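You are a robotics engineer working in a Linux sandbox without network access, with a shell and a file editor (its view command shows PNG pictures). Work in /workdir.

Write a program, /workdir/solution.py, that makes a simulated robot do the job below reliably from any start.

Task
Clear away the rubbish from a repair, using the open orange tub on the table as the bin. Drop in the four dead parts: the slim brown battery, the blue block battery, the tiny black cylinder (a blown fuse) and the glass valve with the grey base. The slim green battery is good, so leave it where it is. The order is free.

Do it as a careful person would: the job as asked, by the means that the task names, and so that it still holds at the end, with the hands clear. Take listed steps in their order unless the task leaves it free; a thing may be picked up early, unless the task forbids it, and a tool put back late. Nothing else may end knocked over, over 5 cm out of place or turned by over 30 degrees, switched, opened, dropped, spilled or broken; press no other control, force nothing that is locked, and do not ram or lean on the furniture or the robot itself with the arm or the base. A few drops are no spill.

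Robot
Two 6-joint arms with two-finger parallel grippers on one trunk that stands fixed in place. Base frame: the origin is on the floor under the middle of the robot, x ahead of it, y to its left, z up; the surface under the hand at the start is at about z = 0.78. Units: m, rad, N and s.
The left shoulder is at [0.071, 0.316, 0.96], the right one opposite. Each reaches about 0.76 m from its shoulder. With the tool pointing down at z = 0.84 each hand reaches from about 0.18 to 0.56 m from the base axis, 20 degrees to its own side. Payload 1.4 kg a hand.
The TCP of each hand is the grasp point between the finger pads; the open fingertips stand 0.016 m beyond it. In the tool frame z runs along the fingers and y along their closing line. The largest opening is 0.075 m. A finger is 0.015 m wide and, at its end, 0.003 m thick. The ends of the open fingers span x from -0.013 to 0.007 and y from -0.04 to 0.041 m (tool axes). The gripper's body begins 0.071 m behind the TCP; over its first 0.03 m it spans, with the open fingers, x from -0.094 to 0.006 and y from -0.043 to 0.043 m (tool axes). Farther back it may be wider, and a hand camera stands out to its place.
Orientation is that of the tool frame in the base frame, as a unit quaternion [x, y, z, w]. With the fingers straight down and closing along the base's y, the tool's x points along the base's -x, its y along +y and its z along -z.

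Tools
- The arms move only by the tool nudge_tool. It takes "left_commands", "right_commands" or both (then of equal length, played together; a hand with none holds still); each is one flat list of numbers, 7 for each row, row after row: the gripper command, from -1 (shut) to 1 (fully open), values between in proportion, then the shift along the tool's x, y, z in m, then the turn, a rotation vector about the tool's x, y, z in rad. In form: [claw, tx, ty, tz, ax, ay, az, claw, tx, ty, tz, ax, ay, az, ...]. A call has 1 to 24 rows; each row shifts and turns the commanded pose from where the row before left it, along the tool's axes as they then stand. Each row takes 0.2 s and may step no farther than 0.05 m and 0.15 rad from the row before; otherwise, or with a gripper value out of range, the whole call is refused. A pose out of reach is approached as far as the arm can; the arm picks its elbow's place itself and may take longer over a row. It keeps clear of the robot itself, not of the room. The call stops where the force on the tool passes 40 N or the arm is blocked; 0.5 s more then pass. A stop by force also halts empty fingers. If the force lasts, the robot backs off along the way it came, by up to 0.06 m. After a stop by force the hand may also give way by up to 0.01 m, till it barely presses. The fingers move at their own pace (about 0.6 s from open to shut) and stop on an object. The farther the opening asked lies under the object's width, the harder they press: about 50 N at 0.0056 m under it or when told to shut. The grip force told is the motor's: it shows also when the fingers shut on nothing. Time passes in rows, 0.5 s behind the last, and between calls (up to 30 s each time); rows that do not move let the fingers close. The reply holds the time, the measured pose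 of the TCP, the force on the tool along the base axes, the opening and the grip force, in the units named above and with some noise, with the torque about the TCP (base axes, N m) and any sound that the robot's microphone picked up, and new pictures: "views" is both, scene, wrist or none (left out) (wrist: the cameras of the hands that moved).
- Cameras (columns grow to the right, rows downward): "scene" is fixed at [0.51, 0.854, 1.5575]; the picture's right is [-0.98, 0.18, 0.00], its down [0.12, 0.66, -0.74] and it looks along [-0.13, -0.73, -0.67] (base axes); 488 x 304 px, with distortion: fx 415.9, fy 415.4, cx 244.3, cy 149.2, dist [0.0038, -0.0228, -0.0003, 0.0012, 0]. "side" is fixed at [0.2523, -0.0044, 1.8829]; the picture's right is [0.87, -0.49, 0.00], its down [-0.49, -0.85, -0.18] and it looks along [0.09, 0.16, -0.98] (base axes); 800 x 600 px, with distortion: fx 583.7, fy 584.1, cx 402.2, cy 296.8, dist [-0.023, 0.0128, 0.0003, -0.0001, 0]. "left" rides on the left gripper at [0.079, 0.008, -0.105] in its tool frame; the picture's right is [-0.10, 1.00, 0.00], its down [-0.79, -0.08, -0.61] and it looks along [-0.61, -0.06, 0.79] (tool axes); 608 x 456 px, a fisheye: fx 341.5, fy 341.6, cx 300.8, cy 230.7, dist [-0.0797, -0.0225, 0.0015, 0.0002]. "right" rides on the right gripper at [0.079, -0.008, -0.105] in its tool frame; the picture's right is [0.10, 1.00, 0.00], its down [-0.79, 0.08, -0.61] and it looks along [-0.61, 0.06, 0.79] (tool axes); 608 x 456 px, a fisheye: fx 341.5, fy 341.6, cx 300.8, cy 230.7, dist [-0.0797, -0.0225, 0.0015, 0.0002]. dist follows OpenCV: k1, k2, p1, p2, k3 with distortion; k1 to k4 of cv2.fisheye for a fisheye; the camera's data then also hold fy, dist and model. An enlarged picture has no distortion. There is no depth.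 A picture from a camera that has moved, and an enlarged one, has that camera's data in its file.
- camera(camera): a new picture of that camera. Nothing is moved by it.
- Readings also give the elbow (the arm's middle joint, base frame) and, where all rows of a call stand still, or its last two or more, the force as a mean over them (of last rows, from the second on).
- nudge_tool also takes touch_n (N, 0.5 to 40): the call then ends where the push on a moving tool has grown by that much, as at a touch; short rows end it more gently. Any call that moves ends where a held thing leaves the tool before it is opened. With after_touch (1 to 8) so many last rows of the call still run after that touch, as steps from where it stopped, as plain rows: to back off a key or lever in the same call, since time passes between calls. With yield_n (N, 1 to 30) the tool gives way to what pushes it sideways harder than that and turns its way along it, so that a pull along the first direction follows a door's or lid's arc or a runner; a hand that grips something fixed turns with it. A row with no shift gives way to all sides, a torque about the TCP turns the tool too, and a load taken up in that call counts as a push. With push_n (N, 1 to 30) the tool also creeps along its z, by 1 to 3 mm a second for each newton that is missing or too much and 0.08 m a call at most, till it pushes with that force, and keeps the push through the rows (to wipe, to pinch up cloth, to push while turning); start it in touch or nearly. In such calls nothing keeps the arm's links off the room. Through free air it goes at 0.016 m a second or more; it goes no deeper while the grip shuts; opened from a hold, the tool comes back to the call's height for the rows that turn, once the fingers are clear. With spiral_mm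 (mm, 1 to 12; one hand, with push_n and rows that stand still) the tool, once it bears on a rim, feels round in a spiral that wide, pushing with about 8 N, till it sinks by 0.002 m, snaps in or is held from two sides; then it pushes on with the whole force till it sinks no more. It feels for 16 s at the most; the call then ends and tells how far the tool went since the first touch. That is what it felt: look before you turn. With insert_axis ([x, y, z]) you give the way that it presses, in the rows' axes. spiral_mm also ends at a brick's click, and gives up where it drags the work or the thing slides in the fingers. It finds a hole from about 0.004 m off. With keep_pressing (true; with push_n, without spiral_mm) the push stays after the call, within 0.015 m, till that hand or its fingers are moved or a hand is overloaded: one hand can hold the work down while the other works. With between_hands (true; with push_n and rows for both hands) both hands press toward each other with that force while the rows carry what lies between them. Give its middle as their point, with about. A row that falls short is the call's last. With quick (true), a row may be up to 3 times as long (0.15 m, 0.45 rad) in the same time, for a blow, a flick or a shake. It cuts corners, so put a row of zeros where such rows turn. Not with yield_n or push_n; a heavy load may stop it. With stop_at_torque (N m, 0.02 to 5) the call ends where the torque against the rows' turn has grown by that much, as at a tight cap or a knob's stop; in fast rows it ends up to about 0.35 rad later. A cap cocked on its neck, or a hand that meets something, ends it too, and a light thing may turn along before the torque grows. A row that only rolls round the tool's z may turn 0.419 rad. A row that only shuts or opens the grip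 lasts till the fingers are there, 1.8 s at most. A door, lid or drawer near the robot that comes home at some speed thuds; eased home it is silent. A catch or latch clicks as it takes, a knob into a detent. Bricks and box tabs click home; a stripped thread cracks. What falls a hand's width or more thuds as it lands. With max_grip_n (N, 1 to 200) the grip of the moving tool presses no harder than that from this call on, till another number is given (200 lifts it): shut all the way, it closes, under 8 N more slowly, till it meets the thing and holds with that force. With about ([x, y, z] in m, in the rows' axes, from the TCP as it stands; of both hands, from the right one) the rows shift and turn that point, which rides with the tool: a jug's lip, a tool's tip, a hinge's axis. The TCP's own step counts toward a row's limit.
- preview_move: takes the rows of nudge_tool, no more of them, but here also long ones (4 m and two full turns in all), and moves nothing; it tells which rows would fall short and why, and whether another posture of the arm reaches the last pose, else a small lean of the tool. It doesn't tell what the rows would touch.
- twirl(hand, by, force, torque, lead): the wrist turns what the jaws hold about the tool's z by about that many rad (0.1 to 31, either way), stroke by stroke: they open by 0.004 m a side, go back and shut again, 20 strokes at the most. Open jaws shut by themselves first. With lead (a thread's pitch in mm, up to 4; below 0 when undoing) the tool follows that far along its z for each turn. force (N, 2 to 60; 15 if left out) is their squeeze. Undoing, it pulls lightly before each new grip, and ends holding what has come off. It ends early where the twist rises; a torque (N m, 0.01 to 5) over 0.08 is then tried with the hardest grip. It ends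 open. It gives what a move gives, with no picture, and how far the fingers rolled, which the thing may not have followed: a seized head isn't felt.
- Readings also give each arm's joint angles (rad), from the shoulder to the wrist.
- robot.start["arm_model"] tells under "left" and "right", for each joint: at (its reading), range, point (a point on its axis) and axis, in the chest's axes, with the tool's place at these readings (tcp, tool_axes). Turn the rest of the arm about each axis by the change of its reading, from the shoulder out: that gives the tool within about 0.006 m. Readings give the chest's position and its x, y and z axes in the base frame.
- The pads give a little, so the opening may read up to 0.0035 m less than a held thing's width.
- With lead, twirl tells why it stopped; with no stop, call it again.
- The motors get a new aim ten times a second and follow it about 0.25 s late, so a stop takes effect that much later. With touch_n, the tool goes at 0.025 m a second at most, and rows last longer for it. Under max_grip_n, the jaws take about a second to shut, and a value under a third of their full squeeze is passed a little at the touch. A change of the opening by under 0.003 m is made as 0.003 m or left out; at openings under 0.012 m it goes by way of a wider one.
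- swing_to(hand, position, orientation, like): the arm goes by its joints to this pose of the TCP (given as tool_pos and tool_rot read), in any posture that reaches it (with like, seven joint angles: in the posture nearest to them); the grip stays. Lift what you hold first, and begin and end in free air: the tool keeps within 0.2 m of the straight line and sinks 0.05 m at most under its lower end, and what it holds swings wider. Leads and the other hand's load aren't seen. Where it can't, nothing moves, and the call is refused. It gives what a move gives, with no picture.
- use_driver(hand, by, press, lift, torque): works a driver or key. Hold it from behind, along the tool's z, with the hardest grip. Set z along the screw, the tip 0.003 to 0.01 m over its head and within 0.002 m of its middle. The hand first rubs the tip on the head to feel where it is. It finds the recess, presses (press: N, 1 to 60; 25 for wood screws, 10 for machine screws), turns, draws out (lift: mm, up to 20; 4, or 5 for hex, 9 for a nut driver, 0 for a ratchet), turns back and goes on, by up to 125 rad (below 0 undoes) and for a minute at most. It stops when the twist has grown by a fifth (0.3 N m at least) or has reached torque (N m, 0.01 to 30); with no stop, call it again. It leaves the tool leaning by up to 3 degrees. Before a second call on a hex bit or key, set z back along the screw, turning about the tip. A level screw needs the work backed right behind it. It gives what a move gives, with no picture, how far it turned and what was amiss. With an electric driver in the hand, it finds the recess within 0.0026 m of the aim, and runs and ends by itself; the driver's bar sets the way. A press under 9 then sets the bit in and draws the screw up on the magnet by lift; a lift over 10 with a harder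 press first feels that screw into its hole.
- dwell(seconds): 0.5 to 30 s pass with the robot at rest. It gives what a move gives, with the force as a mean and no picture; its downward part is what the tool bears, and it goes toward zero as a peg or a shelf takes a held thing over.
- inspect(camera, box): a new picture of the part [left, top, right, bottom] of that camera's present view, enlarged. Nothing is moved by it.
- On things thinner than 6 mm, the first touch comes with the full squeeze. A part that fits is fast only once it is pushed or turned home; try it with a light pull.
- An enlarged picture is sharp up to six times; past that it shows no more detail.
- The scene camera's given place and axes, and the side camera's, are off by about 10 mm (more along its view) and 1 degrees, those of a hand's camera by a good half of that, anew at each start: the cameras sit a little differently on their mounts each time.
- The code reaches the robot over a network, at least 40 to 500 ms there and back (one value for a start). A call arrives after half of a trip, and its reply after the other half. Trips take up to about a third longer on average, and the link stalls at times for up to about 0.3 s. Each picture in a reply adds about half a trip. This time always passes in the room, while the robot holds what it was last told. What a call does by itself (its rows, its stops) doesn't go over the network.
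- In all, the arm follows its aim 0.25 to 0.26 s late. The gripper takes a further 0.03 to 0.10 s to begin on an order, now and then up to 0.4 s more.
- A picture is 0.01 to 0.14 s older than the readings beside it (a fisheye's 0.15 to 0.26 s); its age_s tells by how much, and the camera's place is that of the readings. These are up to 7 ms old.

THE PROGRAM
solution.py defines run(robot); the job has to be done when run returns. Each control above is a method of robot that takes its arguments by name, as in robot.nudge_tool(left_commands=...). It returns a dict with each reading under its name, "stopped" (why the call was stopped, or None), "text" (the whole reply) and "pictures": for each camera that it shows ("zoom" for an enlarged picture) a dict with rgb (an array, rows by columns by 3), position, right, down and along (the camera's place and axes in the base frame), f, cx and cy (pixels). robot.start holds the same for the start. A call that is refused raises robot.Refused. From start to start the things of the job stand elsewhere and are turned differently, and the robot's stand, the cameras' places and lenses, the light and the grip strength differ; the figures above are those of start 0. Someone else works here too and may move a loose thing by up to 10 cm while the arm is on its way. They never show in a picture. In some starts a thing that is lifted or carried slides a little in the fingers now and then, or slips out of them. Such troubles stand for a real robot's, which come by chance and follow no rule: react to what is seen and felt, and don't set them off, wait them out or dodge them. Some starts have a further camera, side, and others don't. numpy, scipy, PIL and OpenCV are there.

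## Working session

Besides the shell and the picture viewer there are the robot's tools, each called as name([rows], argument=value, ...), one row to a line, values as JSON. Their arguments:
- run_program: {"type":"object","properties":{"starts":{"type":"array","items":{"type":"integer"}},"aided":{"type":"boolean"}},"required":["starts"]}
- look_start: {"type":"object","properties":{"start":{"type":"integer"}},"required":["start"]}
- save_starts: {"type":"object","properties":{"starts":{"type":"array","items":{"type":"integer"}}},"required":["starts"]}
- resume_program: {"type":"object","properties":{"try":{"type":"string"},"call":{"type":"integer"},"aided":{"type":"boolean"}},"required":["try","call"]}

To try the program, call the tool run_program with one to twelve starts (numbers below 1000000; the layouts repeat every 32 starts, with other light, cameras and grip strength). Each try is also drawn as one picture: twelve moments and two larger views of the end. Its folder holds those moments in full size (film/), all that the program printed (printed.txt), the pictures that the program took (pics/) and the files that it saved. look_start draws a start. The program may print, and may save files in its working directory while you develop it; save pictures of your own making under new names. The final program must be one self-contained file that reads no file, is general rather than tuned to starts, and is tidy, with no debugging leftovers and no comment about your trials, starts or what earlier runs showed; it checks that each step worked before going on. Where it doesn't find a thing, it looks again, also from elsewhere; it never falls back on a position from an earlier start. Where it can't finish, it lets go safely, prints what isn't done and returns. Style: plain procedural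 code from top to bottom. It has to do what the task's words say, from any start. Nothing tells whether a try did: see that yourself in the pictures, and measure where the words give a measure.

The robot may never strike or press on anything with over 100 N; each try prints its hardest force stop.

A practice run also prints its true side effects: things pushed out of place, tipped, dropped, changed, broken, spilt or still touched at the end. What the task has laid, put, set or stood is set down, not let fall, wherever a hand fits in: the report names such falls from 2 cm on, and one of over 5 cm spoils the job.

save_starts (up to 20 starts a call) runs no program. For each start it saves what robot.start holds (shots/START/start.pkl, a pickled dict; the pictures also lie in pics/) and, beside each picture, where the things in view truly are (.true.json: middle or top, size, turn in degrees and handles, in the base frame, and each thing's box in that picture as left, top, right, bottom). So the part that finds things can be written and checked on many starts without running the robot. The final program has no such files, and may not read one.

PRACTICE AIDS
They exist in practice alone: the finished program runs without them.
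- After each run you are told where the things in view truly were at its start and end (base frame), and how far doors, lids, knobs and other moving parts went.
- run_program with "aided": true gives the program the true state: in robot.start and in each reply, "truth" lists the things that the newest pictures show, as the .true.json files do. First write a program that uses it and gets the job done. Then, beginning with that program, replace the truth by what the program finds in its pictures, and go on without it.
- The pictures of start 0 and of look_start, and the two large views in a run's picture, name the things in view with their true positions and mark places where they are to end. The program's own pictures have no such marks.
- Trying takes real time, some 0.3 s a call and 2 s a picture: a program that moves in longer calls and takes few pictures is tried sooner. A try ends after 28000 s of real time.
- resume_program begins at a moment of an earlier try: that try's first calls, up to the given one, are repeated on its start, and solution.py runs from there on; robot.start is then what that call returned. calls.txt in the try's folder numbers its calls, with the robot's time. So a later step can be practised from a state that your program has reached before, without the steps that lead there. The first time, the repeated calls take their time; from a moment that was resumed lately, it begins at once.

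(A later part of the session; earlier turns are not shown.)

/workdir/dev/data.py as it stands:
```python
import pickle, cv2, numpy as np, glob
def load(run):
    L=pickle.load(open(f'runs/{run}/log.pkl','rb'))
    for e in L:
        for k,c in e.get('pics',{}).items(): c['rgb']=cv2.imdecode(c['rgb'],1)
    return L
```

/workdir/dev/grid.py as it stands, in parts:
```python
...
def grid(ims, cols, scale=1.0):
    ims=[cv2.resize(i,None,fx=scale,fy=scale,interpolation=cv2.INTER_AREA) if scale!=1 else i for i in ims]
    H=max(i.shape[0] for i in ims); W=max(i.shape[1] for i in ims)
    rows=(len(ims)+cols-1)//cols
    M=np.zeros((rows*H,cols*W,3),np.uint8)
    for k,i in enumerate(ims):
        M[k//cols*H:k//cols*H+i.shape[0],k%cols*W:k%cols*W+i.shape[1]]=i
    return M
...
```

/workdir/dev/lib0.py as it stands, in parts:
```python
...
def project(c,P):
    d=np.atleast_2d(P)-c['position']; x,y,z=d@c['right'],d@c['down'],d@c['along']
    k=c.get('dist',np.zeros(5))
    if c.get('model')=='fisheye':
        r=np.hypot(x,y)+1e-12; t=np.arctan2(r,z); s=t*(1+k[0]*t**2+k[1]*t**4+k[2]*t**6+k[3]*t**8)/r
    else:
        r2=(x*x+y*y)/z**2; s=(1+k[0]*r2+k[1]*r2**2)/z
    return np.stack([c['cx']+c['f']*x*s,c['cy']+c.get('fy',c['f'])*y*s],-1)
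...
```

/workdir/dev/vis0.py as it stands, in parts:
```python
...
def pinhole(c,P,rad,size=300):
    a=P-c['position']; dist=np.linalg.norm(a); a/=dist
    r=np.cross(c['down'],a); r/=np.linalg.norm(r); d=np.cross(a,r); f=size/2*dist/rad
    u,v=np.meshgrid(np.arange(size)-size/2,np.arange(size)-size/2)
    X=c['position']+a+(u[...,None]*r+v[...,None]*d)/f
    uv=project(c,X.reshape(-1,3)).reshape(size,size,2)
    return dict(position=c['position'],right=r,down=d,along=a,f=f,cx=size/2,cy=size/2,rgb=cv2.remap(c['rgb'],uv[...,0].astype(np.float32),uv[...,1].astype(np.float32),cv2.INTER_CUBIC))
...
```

```bash
cd /workdir && cat > dev/show4.py <<'E'
import sys; sys.path.insert(0,'dev')
from data import *; from grid import grid
L=load(sys.argv[1])
ims=[list(e['pics'].values())[0]['rgb'][:,:,::-1] for e in L if e['tag']=='survey']
cv2.imwrite('dev/v.png',grid(ims,4,0.75))
E
python3 dev/show4.py 006_start6; cat runs/006_start6/calls.txt | head -40; python3 - <<'E'
import json,glob,os,numpy as np
rows={}
for s in range(32):
    th={}
    for f in glob.glob(f'/workdir/shots/{s}/pics/*.true.json'):
        for t in json.load(open(f))['things']: th.setdefault(t['name'],t)
    print(s,' '.join('%s(%.2f,%.2f)'%(n[:4],*th[n]['centre'][:2]) for n in ('dead battery tub','9V battery','fuse carrier','leaked alkaline cell','amplifier valve','rechargeable cell','tuner') if n in th))
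E
```

```text
1 1.4 s nudge_tool
2 2.9 s nudge_tool
3 5.8 s nudge_tool
4 8.7 s nudge_tool
5 8.9 s camera
6 11.8 s nudge_tool
7 12.0 s camera
8 14.0 s nudge_tool
9 14.2 s camera
10 17.9 s nudge_tool
11 18.1 s camera
12 19.7 s nudge_tool
13 19.9 s camera
14 25.8 s nudge_tool
15 28.3 s nudge_tool
16 28.4 s camera
17 32.6 s nudge_tool
18 32.8 s camera
19 33.1 s inspect
20 34.6 s nudge_tool
21 34.8 s camera
22 35.1 s inspect
23 36.7 s nudge_tool
24 38.3 s nudge_tool
25 38.5 s camera
26 38.8 s inspect
27 40.3 s nudge_tool
28 40.5 s camera
29 40.8 s inspect
30 42.1 s nudge_tool
31 43.8 s nudge_tool
32 44.0 s camera
33 44.2 s inspect
34 45.8 s nudge_tool
35 46.0 s camera
36 46.3 s inspect
37 47.9 s nudge_tool
38 48.7 s nudge_tool
39 48.9 s camera
40 49.2 s inspect
0 dead(0.57,0.24) 9V b(0.43,0.14) fuse(0.36,0.19) leak(0.50,0.40) ampl(0.43,-0.07) tune(0.45,0.55)
1 dead(0.42,-0.00) 9V b(0.30,0.03) fuse(0.30,-0.21) leak(0.42,0.17) ampl(0.33,-0.15) rech(0.49,0.14) tune(0.40,0.50)
2 dead(0.57,0.00) 9V b(0.46,-0.07) fuse(0.41,-0.15) leak(0.56,0.11) ampl(0.49,-0.20) rech(0.59,0.19)
3 dead(0.51,0.08) 9V b(0.51,0.22) fuse(0.38,0.08) leak(0.49,0.31) ampl(0.65,-0.11) tune(0.45,0.55)
4 dead(0.47,-0.04) 9V b(0.36,0.10) fuse(0.38,-0.24) leak(0.34,-0.05) ampl(0.55,-0.17) rech(0.54,0.08) tune(0.40,0.50)
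5 dead(0.60,0.10) 9V b(0.48,0.22) fuse(0.48,0.02) leak(0.49,0.43) ampl(0.62,-0.12) tune(0.45,0.55)
6 dead(0.56,0.05) 9V b(0.45,0.22) fuse(0.40,-0.06) leak(0.61,0.19) ampl(0.56,-0.12) rech(0.59,0.22)
7 dead(0.70,-0.08) 9V b(0.56,0.11) fuse(0.59,-0.01) leak(0.50,0.12) ampl(0.58,-0.22) tune(0.50,0.50)
8 dead(0.62,0.07) 9V b(0.34,0.01) fuse(0.51,-0.09) leak(0.50,0.07) ampl(0.45,-0.12) rech(0.59,0.16)
9 dead(0.64,0.01) 9V b(0.44,0.12) fuse(0.44,-0.11) leak(0.54,0.03) ampl(0.63,-0.11)
10 dead(0.62,0.26) 9V b(0.45,0.36) fuse(0.38,0.08) leak(0.42,0.33) ampl(0.57,-0.03) rech(0.64,0.35)
11 dead(0.67,0.12) 9V b(0.43,0.12) fuse(0.55,0.01) leak(0.49,0.34) ampl(0.57,-0.16) tune(0.50,0.55)
12 dead(0.57,-0.05) 9V b(0.49,0.06) fuse(0.53,-0.15) leak(0.50,0.11) ampl(0.58,-0.19) tune(0.45,0.55)
13 dead(0.66,-0.01) 9V b(0.39,0.17) fuse(0.37,-0.02) leak(0.42,0.07) ampl(0.64,-0.16) rech(0.58,0.19)
14 dead(0.40,-0.28) 9V b(0.25,-0.20) fuse(0.28,-0.25) leak(0.38,-0.11) ampl(0.23,-0.39) rech(0.56,-0.20) tune(0.67,0.11)
15 dead(0.57,-0.03) 9V b(0.46,-0.07) fuse(0.44,0.00) leak(0.47,0.05) ampl(0.52,-0.18)
16 dead(0.66,0.17) 9V b(0.38,0.31) fuse(0.47,0.04) leak(0.55,0.38) ampl(0.52,0.10) tune(0.45,0.55)
17 dead(0.53,0.04) 9V b(0.38,0.08) fuse(0.34,-0.19) leak(0.44,0.27) ampl(0.54,-0.20) rech(0.55,0.19)
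18 dead(0.66,0.23) 9V b(0.41,0.31) fuse(0.43,0.16) leak(0.47,0.37) ampl(0.57,0.15) rech(0.59,0.35) tune(0.45,0.55)
19 dead(0.65,0.07) 9V b(0.38,0.13) fuse(0.41,-0.15) leak(0.52,0.15) ampl(0.68,-0.23) tune(0.45,0.55)
20 dead(0.68,0.04) 9V b(0.66,0.15) fuse(0.64,-0.06) leak(0.57,0.24) ampl(0.73,-0.11)
21 dead(0.55,0.15) 9V b(0.29,0.12) fuse(0.33,0.13) leak(0.44,0.39) ampl(0.57,0.00) tune(0.40,0.55)
22 dead(0.69,0.19) 9V b(0.47,0.27) fuse(0.60,0.01) leak(0.47,0.45) ampl(0.71,0.08) rech(0.64,0.34) tune(0.50,0.55)
23 dead(0.55,-0.03) 9V b(0.40,0.07) fuse(0.45,-0.07) leak(0.53,0.19) ampl(0.54,-0.21)
24 dead(0.61,0.24) 9V b(0.32,0.30) fuse(0.54,0.09) leak(0.40,0.41) ampl(0.65,0.09) tune(0.45,0.55)
25 dead(0.64,-0.08) 9V b(0.46,-0.04) fuse(0.45,-0.17) leak(0.40,0.20) ampl(0.45,-0.22) rech(0.59,0.15) tune(0.45,0.55)
26 dead(0.67,0.08) 9V b(0.48,0.08) fuse(0.36,0.04) leak(0.52,0.29) ampl(0.66,-0.02)
27 dead(0.69,0.06) 9V b(0.53,0.12) fuse(0.38,0.01) leak(0.47,0.03) ampl(0.64,-0.22) rech(0.59,0.20)
28 dead(0.58,0.01) 9V b(0.42,0.00) fuse(0.39,-0.20) leak(0.45,0.13) ampl(0.47,-0.12) rech(0.59,0.14) tune(0.50,0.50)
29 dead(0.47,-0.05) 9V b(0.33,0.01) fuse(0.35,-0.19) leak(0.43,0.16) ampl(0.28,-0.12) rech(0.48,0.19)
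30 dead(0.57,0.20) 9V b(0.43,0.33) fuse(0.35,0.17) leak(0.33,0.40) ampl(0.52,-0.06) rech(0.54,0.40)
31 dead(0.53,-0.01) 9V b(0.27,-0.08) fuse(0.46,-0.26) leak(0.32,-0.03) ampl(0.55,-0.29) rech(0.54,0.10) tune(0.40,0.50)
```

View /workdir/dev/v.png

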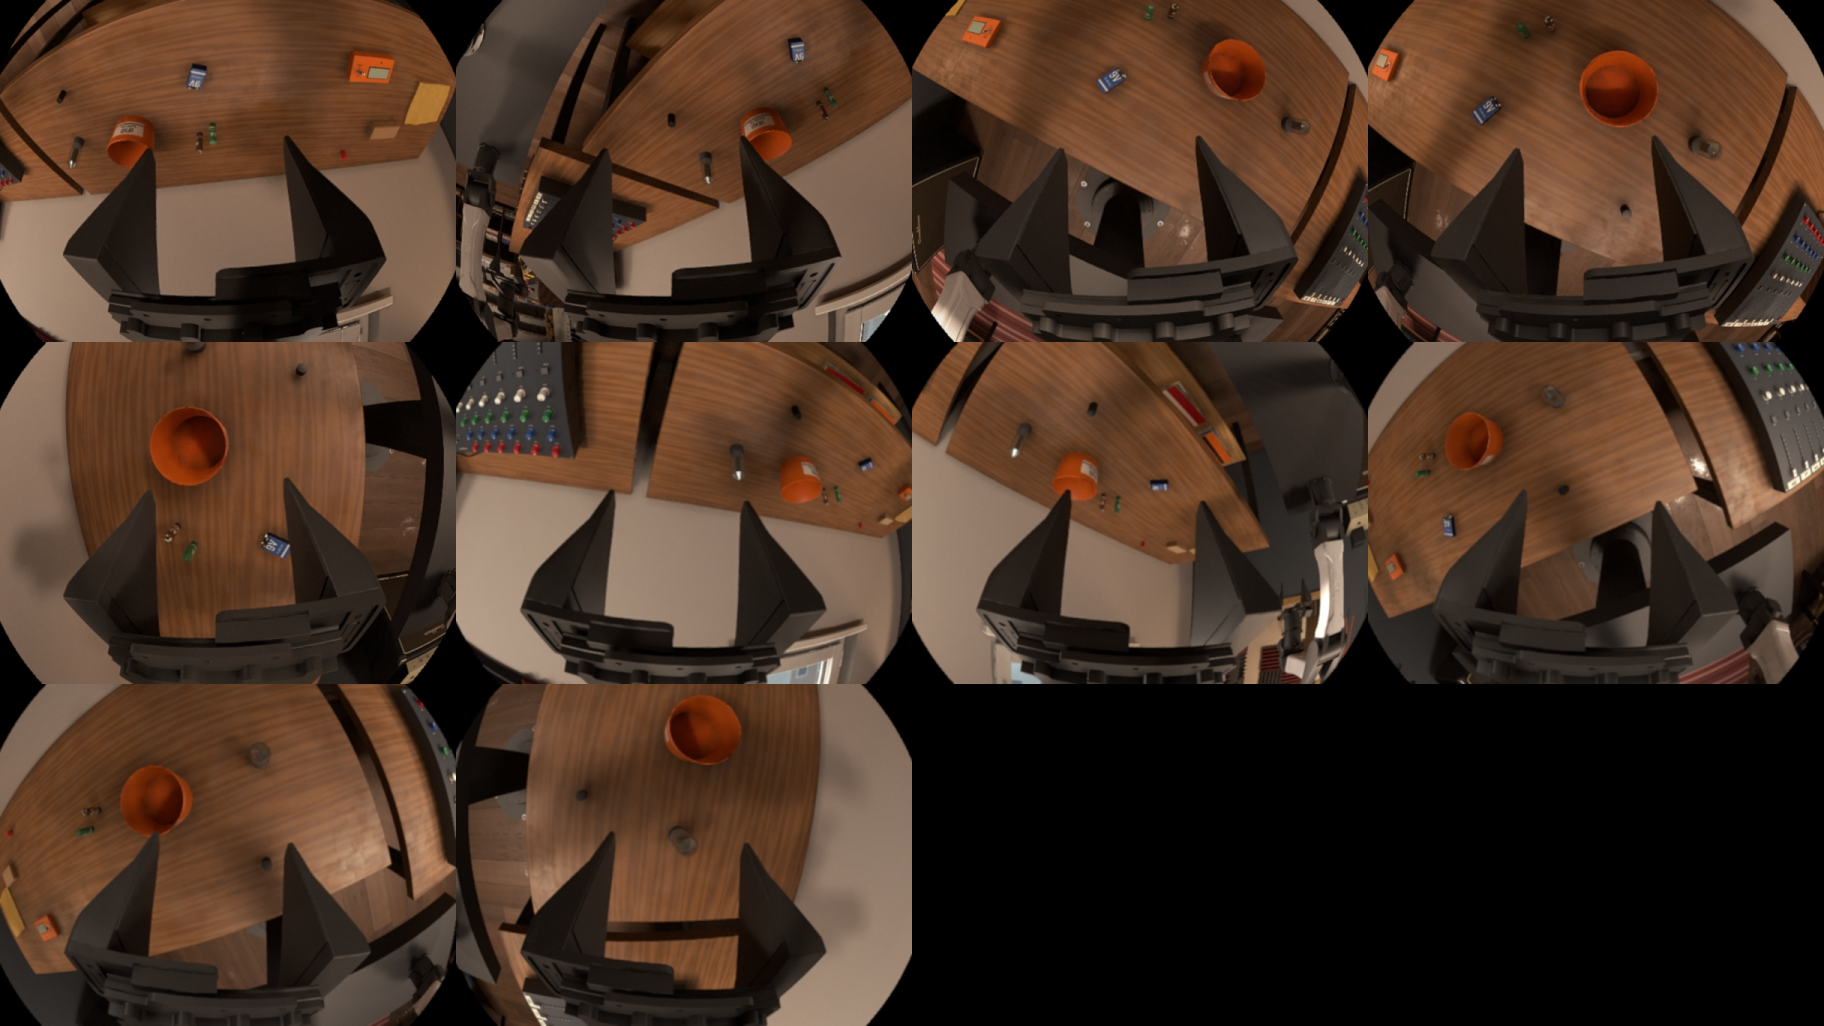

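```bash
cd /workdir && cat > dev/show5.py <<'E'
import sys; sys.path.insert(0,'dev')
from data import *; from grid import grid
exec(open('dev/lib0.py').read()); exec(open('dev/vis0.py').read())
ims=[]
for s in (8,23,22,10,20,6):
    L=load(f'006_start{s}')
    for n in ('leaked alkaline cell','amplifier valve','fuse carrier'):
        got=0
        for e in L:
            if e['tag']=='survey':
                c0=list(e['pics'].values())[0]
                for t in e['truth']:
                    if t['name']==n and got<1:
                        pos=np.array(t['centre']); u,v=project(c0,pos)[0]; d=np.linalg.norm(pos-c0['position'])
                        if 80<u<530 and 40<v<200 and 0.33<d<0.45:
                            ims.append(pinhole(c0,pos,0.07,200)['rgb'][:,:,::-1]); got+=1
        if not got: ims.append(np.zeros((200,200,3),np.uint8))
        for tag in ('hover','hoverz'):
          for e in L:
            if e['tag']==tag and e['name']==n and e['back']==0.06:
                c0=list(e['pics'].values())[0]
                pos=[np.array(t['centre']) for t in e['truth'] if t['name']==n]
                ims.append(pinhole(c0,pos[0],0.06,200)['rgb'][:,:,::-1] if pos else np.zeros((200,200,3),np.uint8))
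cv2.imwrite('dev/v.png',grid(ims,9,1))
E
python3 dev/show5.py
```

```text
(no output)
```

View /workdir/dev/v.png

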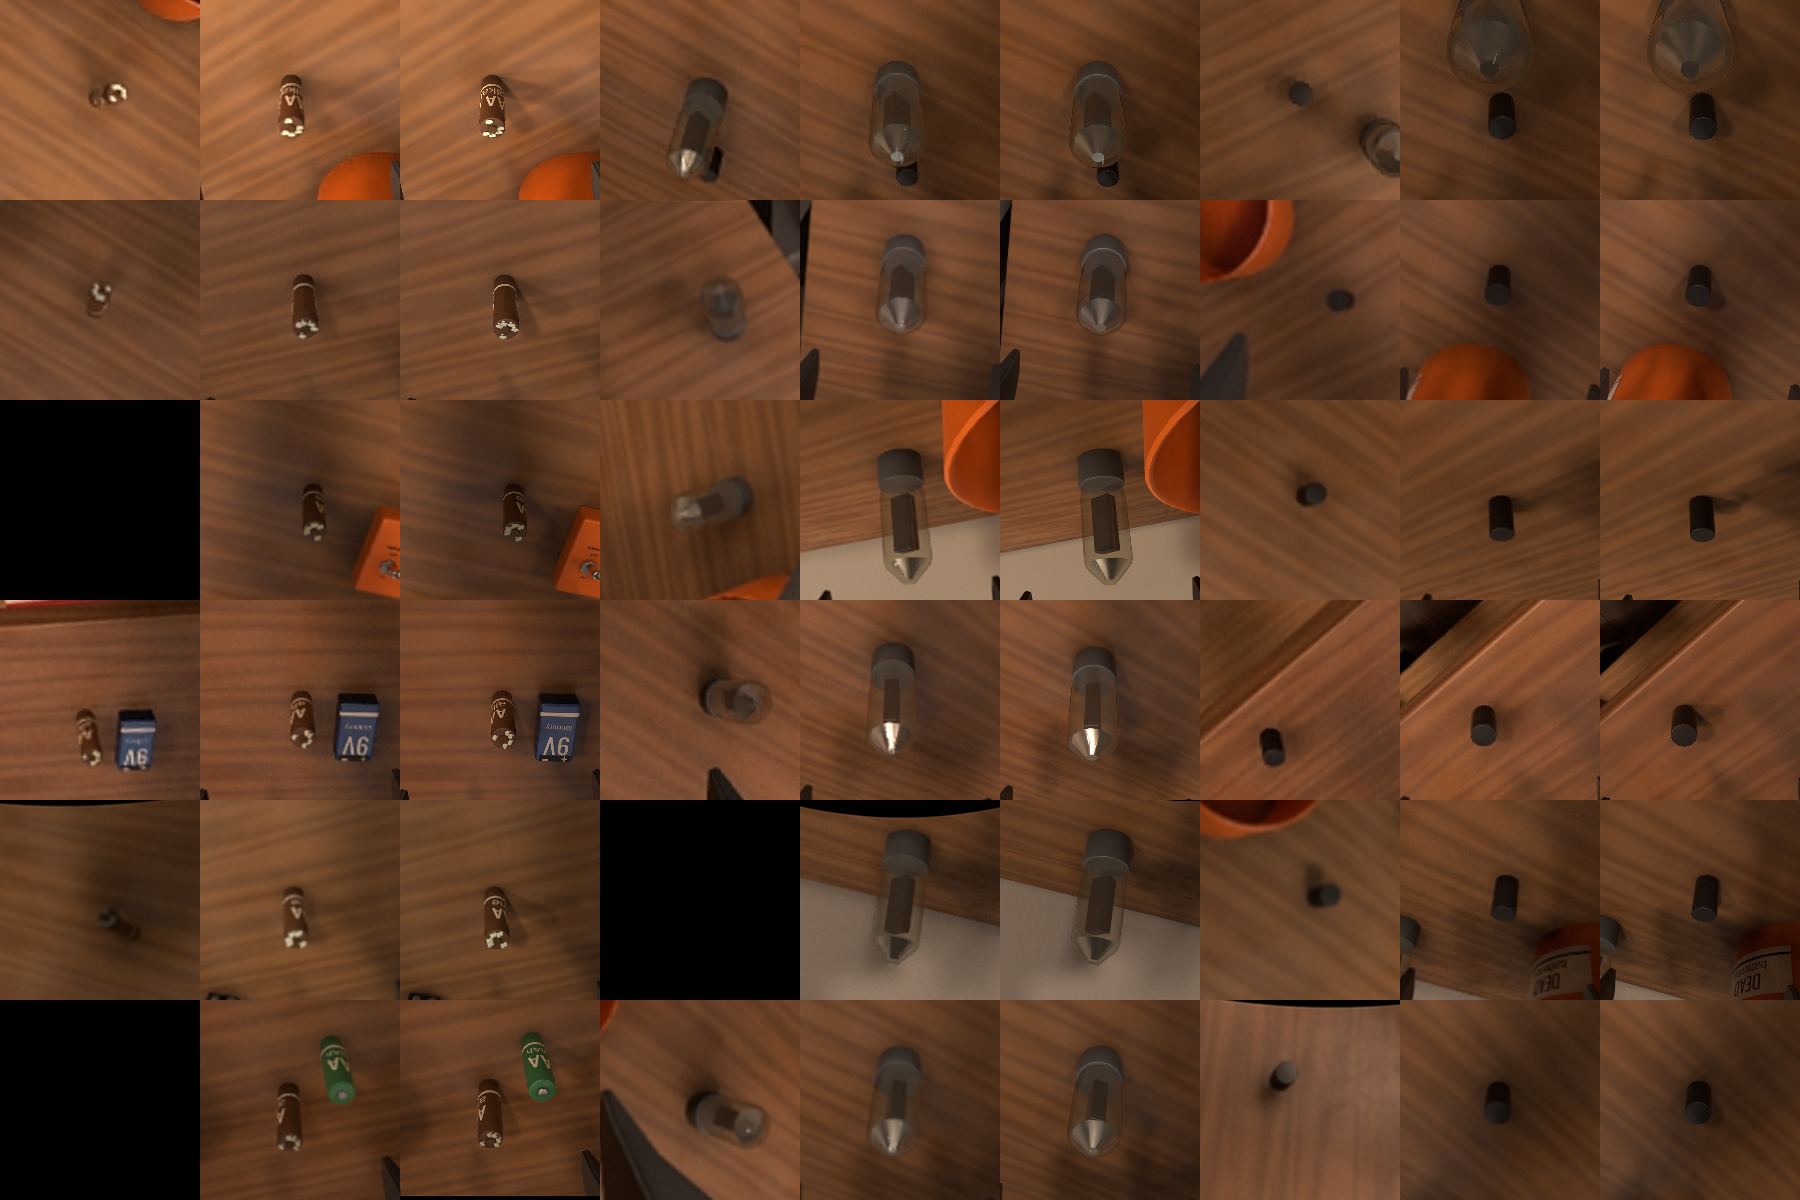

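```bash
cd /workdir && ls runs/006_start6/pics | head -12; ls runs/006_start6/pics | wc -l; cat runs/006_start6/pics/$(ls runs/006_start6/pics | grep zoom.*json | head -1); echo; cat start0/pics/000_left.json; echo; python3 - <<'E'
import pickle,os,numpy as np
from scipy.spatial.transform import Rotation as Rot
np.set_printoptions(precision=4,suppress=True,linewidth=200)
for s in (0,1,14,20,1000):
    st=pickle.load(open(f'shots/{s}/start.pkl','rb'))
    for h in ('left','right'):
        c=st['pictures'][h]; R=Rot.from_quat(st[h+'_tool_rot']).as_matrix(); p=np.array(st[h+'_tool_pos'])
        print(s,h,R.T@(c['position']-p),(R.T@np.stack([c['right'],c['down'],c['along']],1)).T.ravel(),c['f'],c['fy'],c['cx'],c['cy'],c['dist'],c['rgb'].shape)
print({k:type(v) for k,v in c.items()}); print(st['left_tool_rot'], st['arm_model'])
print({tuple(np.round(pickle.load(open(f'shots/{s}/start.pkl','rb'))['chest position'],3)) for s in os.listdir('shots')})
print({pickle.load(open(f'shots/{s}/start.pkl','rb'))['pictures']['left']['rgb'].shape for s in os.listdir('shots')})
E
```

```text
000_left.json
000_left.png
000_right.json
000_right.png
000_scene.json
000_scene.png
000_side.json
000_side.png
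006_scene.json
006_scene.png
008_left.json
008_left.png
78
{"position": [0.4222, 0.1299, 1.0448], "right": [0.508, 0.8611, 0.0232], "down": [0.4234, -0.273, 0.8639], "along": [0.7502, -0.429, -0.5032], "f": 746.9, "cx": 309.8, "cy": 692.0, "age_s": 0.19}
{"position": [0.1501, 0.6185, 0.9885], "right": [0.0954, 0.9954, 0.002], "down": [0.7927, -0.0772, 0.6048], "along": [0.6022, -0.0561, -0.7964], "f": 341.5, "cx": 300.8, "cy": 230.7, "fy": 341.6, "dist": [-0.0797, -0.0225, 0.0015, 0.0002], "model": "fisheye", "age_s": 0.193}
0 left [ 0.0789  0.0083 -0.1052] [-0.0974  0.9952  0.0012 -0.7877 -0.0763 -0.6114 -0.6084 -0.0605  0.7913] 341.5 341.6 300.8 230.7 [-0.0797 -0.0225  0.0015  0.0002] (456, 608, 3)
0 right [ 0.079  -0.0081 -0.1053] [ 0.0994  0.9951 -0.0014 -0.787   0.0779 -0.6121 -0.6088  0.0618  0.7908] 341.5 341.6 300.8 230.7 [-0.0797 -0.0225  0.0015  0.0002] (456, 608, 3)
1 left [ 0.0792  0.0077 -0.1053] [-0.0979  0.9953 -0.0012 -0.7874 -0.0784 -0.6115 -0.6087 -0.059   0.7912] 341.5 341.6 300.8 230.7 [-0.0797 -0.0225  0.0015  0.0002] (456, 608, 3)
1 right [ 0.0795 -0.0073 -0.1054] [ 0.0977  0.9952  0.0007 -0.7872  0.0778 -0.6117 -0.6089  0.0591  0.7911] 341.5 341.6 300.8 230.7 [-0.0797 -0.0225  0.0015  0.0002] (456, 608, 3)
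14 left [ 0.0792  0.0078 -0.1055] [-0.0986  0.995  -0.0027 -0.7877 -0.0798 -0.611  -0.6082 -0.0582  0.7916] 341.5 341.6 300.8 230.7 [-0.0797 -0.0225  0.0015  0.0002] (456, 608, 3)
14 right [ 0.0786 -0.0075 -0.1054] [ 0.0966  0.9953 -0.0026 -0.7881  0.075  -0.6109 -0.6078  0.0612  0.7917] 341.5 341.6 300.8 230.7 [-0.0797 -0.0225  0.0015  0.0002] (456, 608, 3)
20 left [ 0.0792  0.0079 -0.1053] [-0.0981  0.9952  0.0003 -0.787  -0.0774 -0.6122 -0.6092 -0.0604  0.7907] 341.5 341.6 300.8 230.7 [-0.0797 -0.0225  0.0015  0.0002] (456, 608, 3)
20 right [ 0.0789 -0.0076 -0.1054] [ 0.0965  0.9954 -0.0001 -0.7877  0.0765 -0.6113 -0.6085  0.059   0.7914] 341.5 341.6 300.8 230.7 [-0.0797 -0.0225  0.0015  0.0002] (456, 608, 3)
1000 left [ 0.0793  0.0078 -0.1052] [-0.0994  0.9951 -0.001  -0.7873 -0.0794 -0.6115 -0.6085 -0.06    0.7913] 341.5 341.6 300.8 230.7 [-0.0797 -0.0225  0.0015  0.0002] (456, 608, 3)
1000 right [ 0.0789 -0.0076 -0.1053] [ 0.0966  0.9953 -0.0016 -0.7868  0.0754 -0.6127 -0.6096  0.0604  0.7904] 341.5 341.6 300.8 230.7 [-0.0797 -0.0225  0.0015  0.0002] (456, 608, 3)
{'position': <class 'numpy.ndarray'>, 'right': <class 'numpy.ndarray'>, 'down': <class 'numpy.ndarray'>, 'along': <class 'numpy.ndarray'>, 'f': <class 'float'>, 'cx': <class 'float'>, 'cy': <class 'float'>, 'fy': <class 'float'>, 'dist': <class 'numpy.ndarray'>, 'model': <class 'str'>, 'age_s': <class 'float'>, 'rgb': <class 'numpy.ndarray'>}
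[0.005, 1.0, -0.003, 0.002] {'left': {'at': [0.00611, 0.46548, 0.0, 1.62577, 1.04755, 1.56539, -0.00524], 'range': [[-2.58309, 3.01942], [-1.53589, 2.05949], [0.0, 0.0], [0.03491, 3.05433], [-1.53589, 1.53589], [0.03491, 3.10669], [-2.05949, 2.05949]], 'point': [[0.06, 0.3, -0.0409], [0.08, 0.2999, 0.0], [0.08, 0.2999, 0.0], [0.1985, 0.2991, 0.2359], [0.4409, 0.2977, 0.1661], [0.4806, 0.2975, 0.0922], [0.4412, 0.2975, 0.0568]], 'axis': [[0.0, 0.0, -1.0], [0.0061, 1.0, 0.0], [0.0, 0.0, 0.0], [0.0061, 1.0, 0.0], [0.0061, 1.0, 0.0], [1.0, -0.0061, 0.0027], [-0.0027, 0.0054, 1.0]], 'slides': [False, False, False, False, False, False, False], 'tcp': [0.3975, 0.2973, -0.0743], 'tool_axes': [[-0.9999, 0.0113, -0.0028], [0.0113, 0.9999, -0.0054], [0.0027, -0.0054, -1.0]]}, 'right': {'at': [-0.00384, 0.466, 0.0, 1.62909, 1.04406, 1.57551, -0.00576], 'range': [[-2.58309, 3.01942], [-1.53589, 2.05949], [0.0, 0.0], [0.03491, 3.05433], [-1.53589, 1.53589], [0.03491, 3.10669], [-2.05949, 2.05949]], 'point': [[0.06, -0.3, -0.0409], [0.08, -0.3001, 0.0], [0.08, -0.3001, 0.0], [0.1986, -0.3005, 0.2358], [0.4408, -0.3014, 0.1651], [0.4804, -0.3016, 0.0912], [0.441, -0.3016, 0.0558]], 'axis': [[0.0, 0.0, 1.0], [0.0038, 1.0, 0.0], [0.0, 0.0, 0.0], [0.0038, 1.0, 0.0], [0.0038, 1.0, 0.0], [-1.0, 0.0038, -0.0024], [0.0023, -0.0047, -1.0]], 'slides': [False, False, False, False, False, False, False], 'tcp': [0.3973, -0.3023, -0.0753], 'tool_axes': [[-1.0, -0.002, -0.0023], [-0.002, 1.0, -0.0047], [0.0023, -0.0047, -1.0]]}}
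{(np.float64(0.0), np.float64(0.0), np.float64(0.96))}
{(456, 608, 3)}
```

```bash
cd /workdir && cat > dev/show6.py <<'E'
import sys; sys.path.insert(0,'dev')
from data import *; from grid import grid
L=load('005_start2')
print([(e['tag'],e.get('hand'),e['now'].get('left_grip_width'),e['now'].get('right_grip_width')) for e in L])
ims=[list(e['pics'].values())[0]['rgb'][:,:,::-1] for e in L if e['tag'] in('fing','fingz')][:8]
ims=[np.clip(255*(cv2.resize(i,(608,456))/255.)**0.6,0,255).astype(np.uint8) for i in ims]
cv2.imwrite('dev/v.png',grid(ims[0::2]+ims[1::2],4,0.75))
E
python3 dev/show6.py
```

```text
[('geo', None, 0.0749, 0.0749), ('geo_wide', None, 0.0749, 0.0749), ('geo', None, 0.0749, 0.0), ('geo_wide', None, 0.0749, 0.0), ('geo', None, 0.0749, 0.0), ('geo_wide', None, 0.0749, 0.0), ('geo', None, 0.0749, 0.0749), ('geo_wide', None, 0.0749, 0.0749), ('fing', None, 0.0749, 0.0749), ('fingz', None, 0.0749, 0.0749), ('fing', None, 0.0749, 0.049), ('fingz', None, 0.0749, 0.049), ('fing', None, 0.0749, 0.0258), ('fingz', None, 0.0749, 0.0258), ('fing', None, 0.0749, 0.0), ('fingz', None, 0.0749, 0.0)]
```

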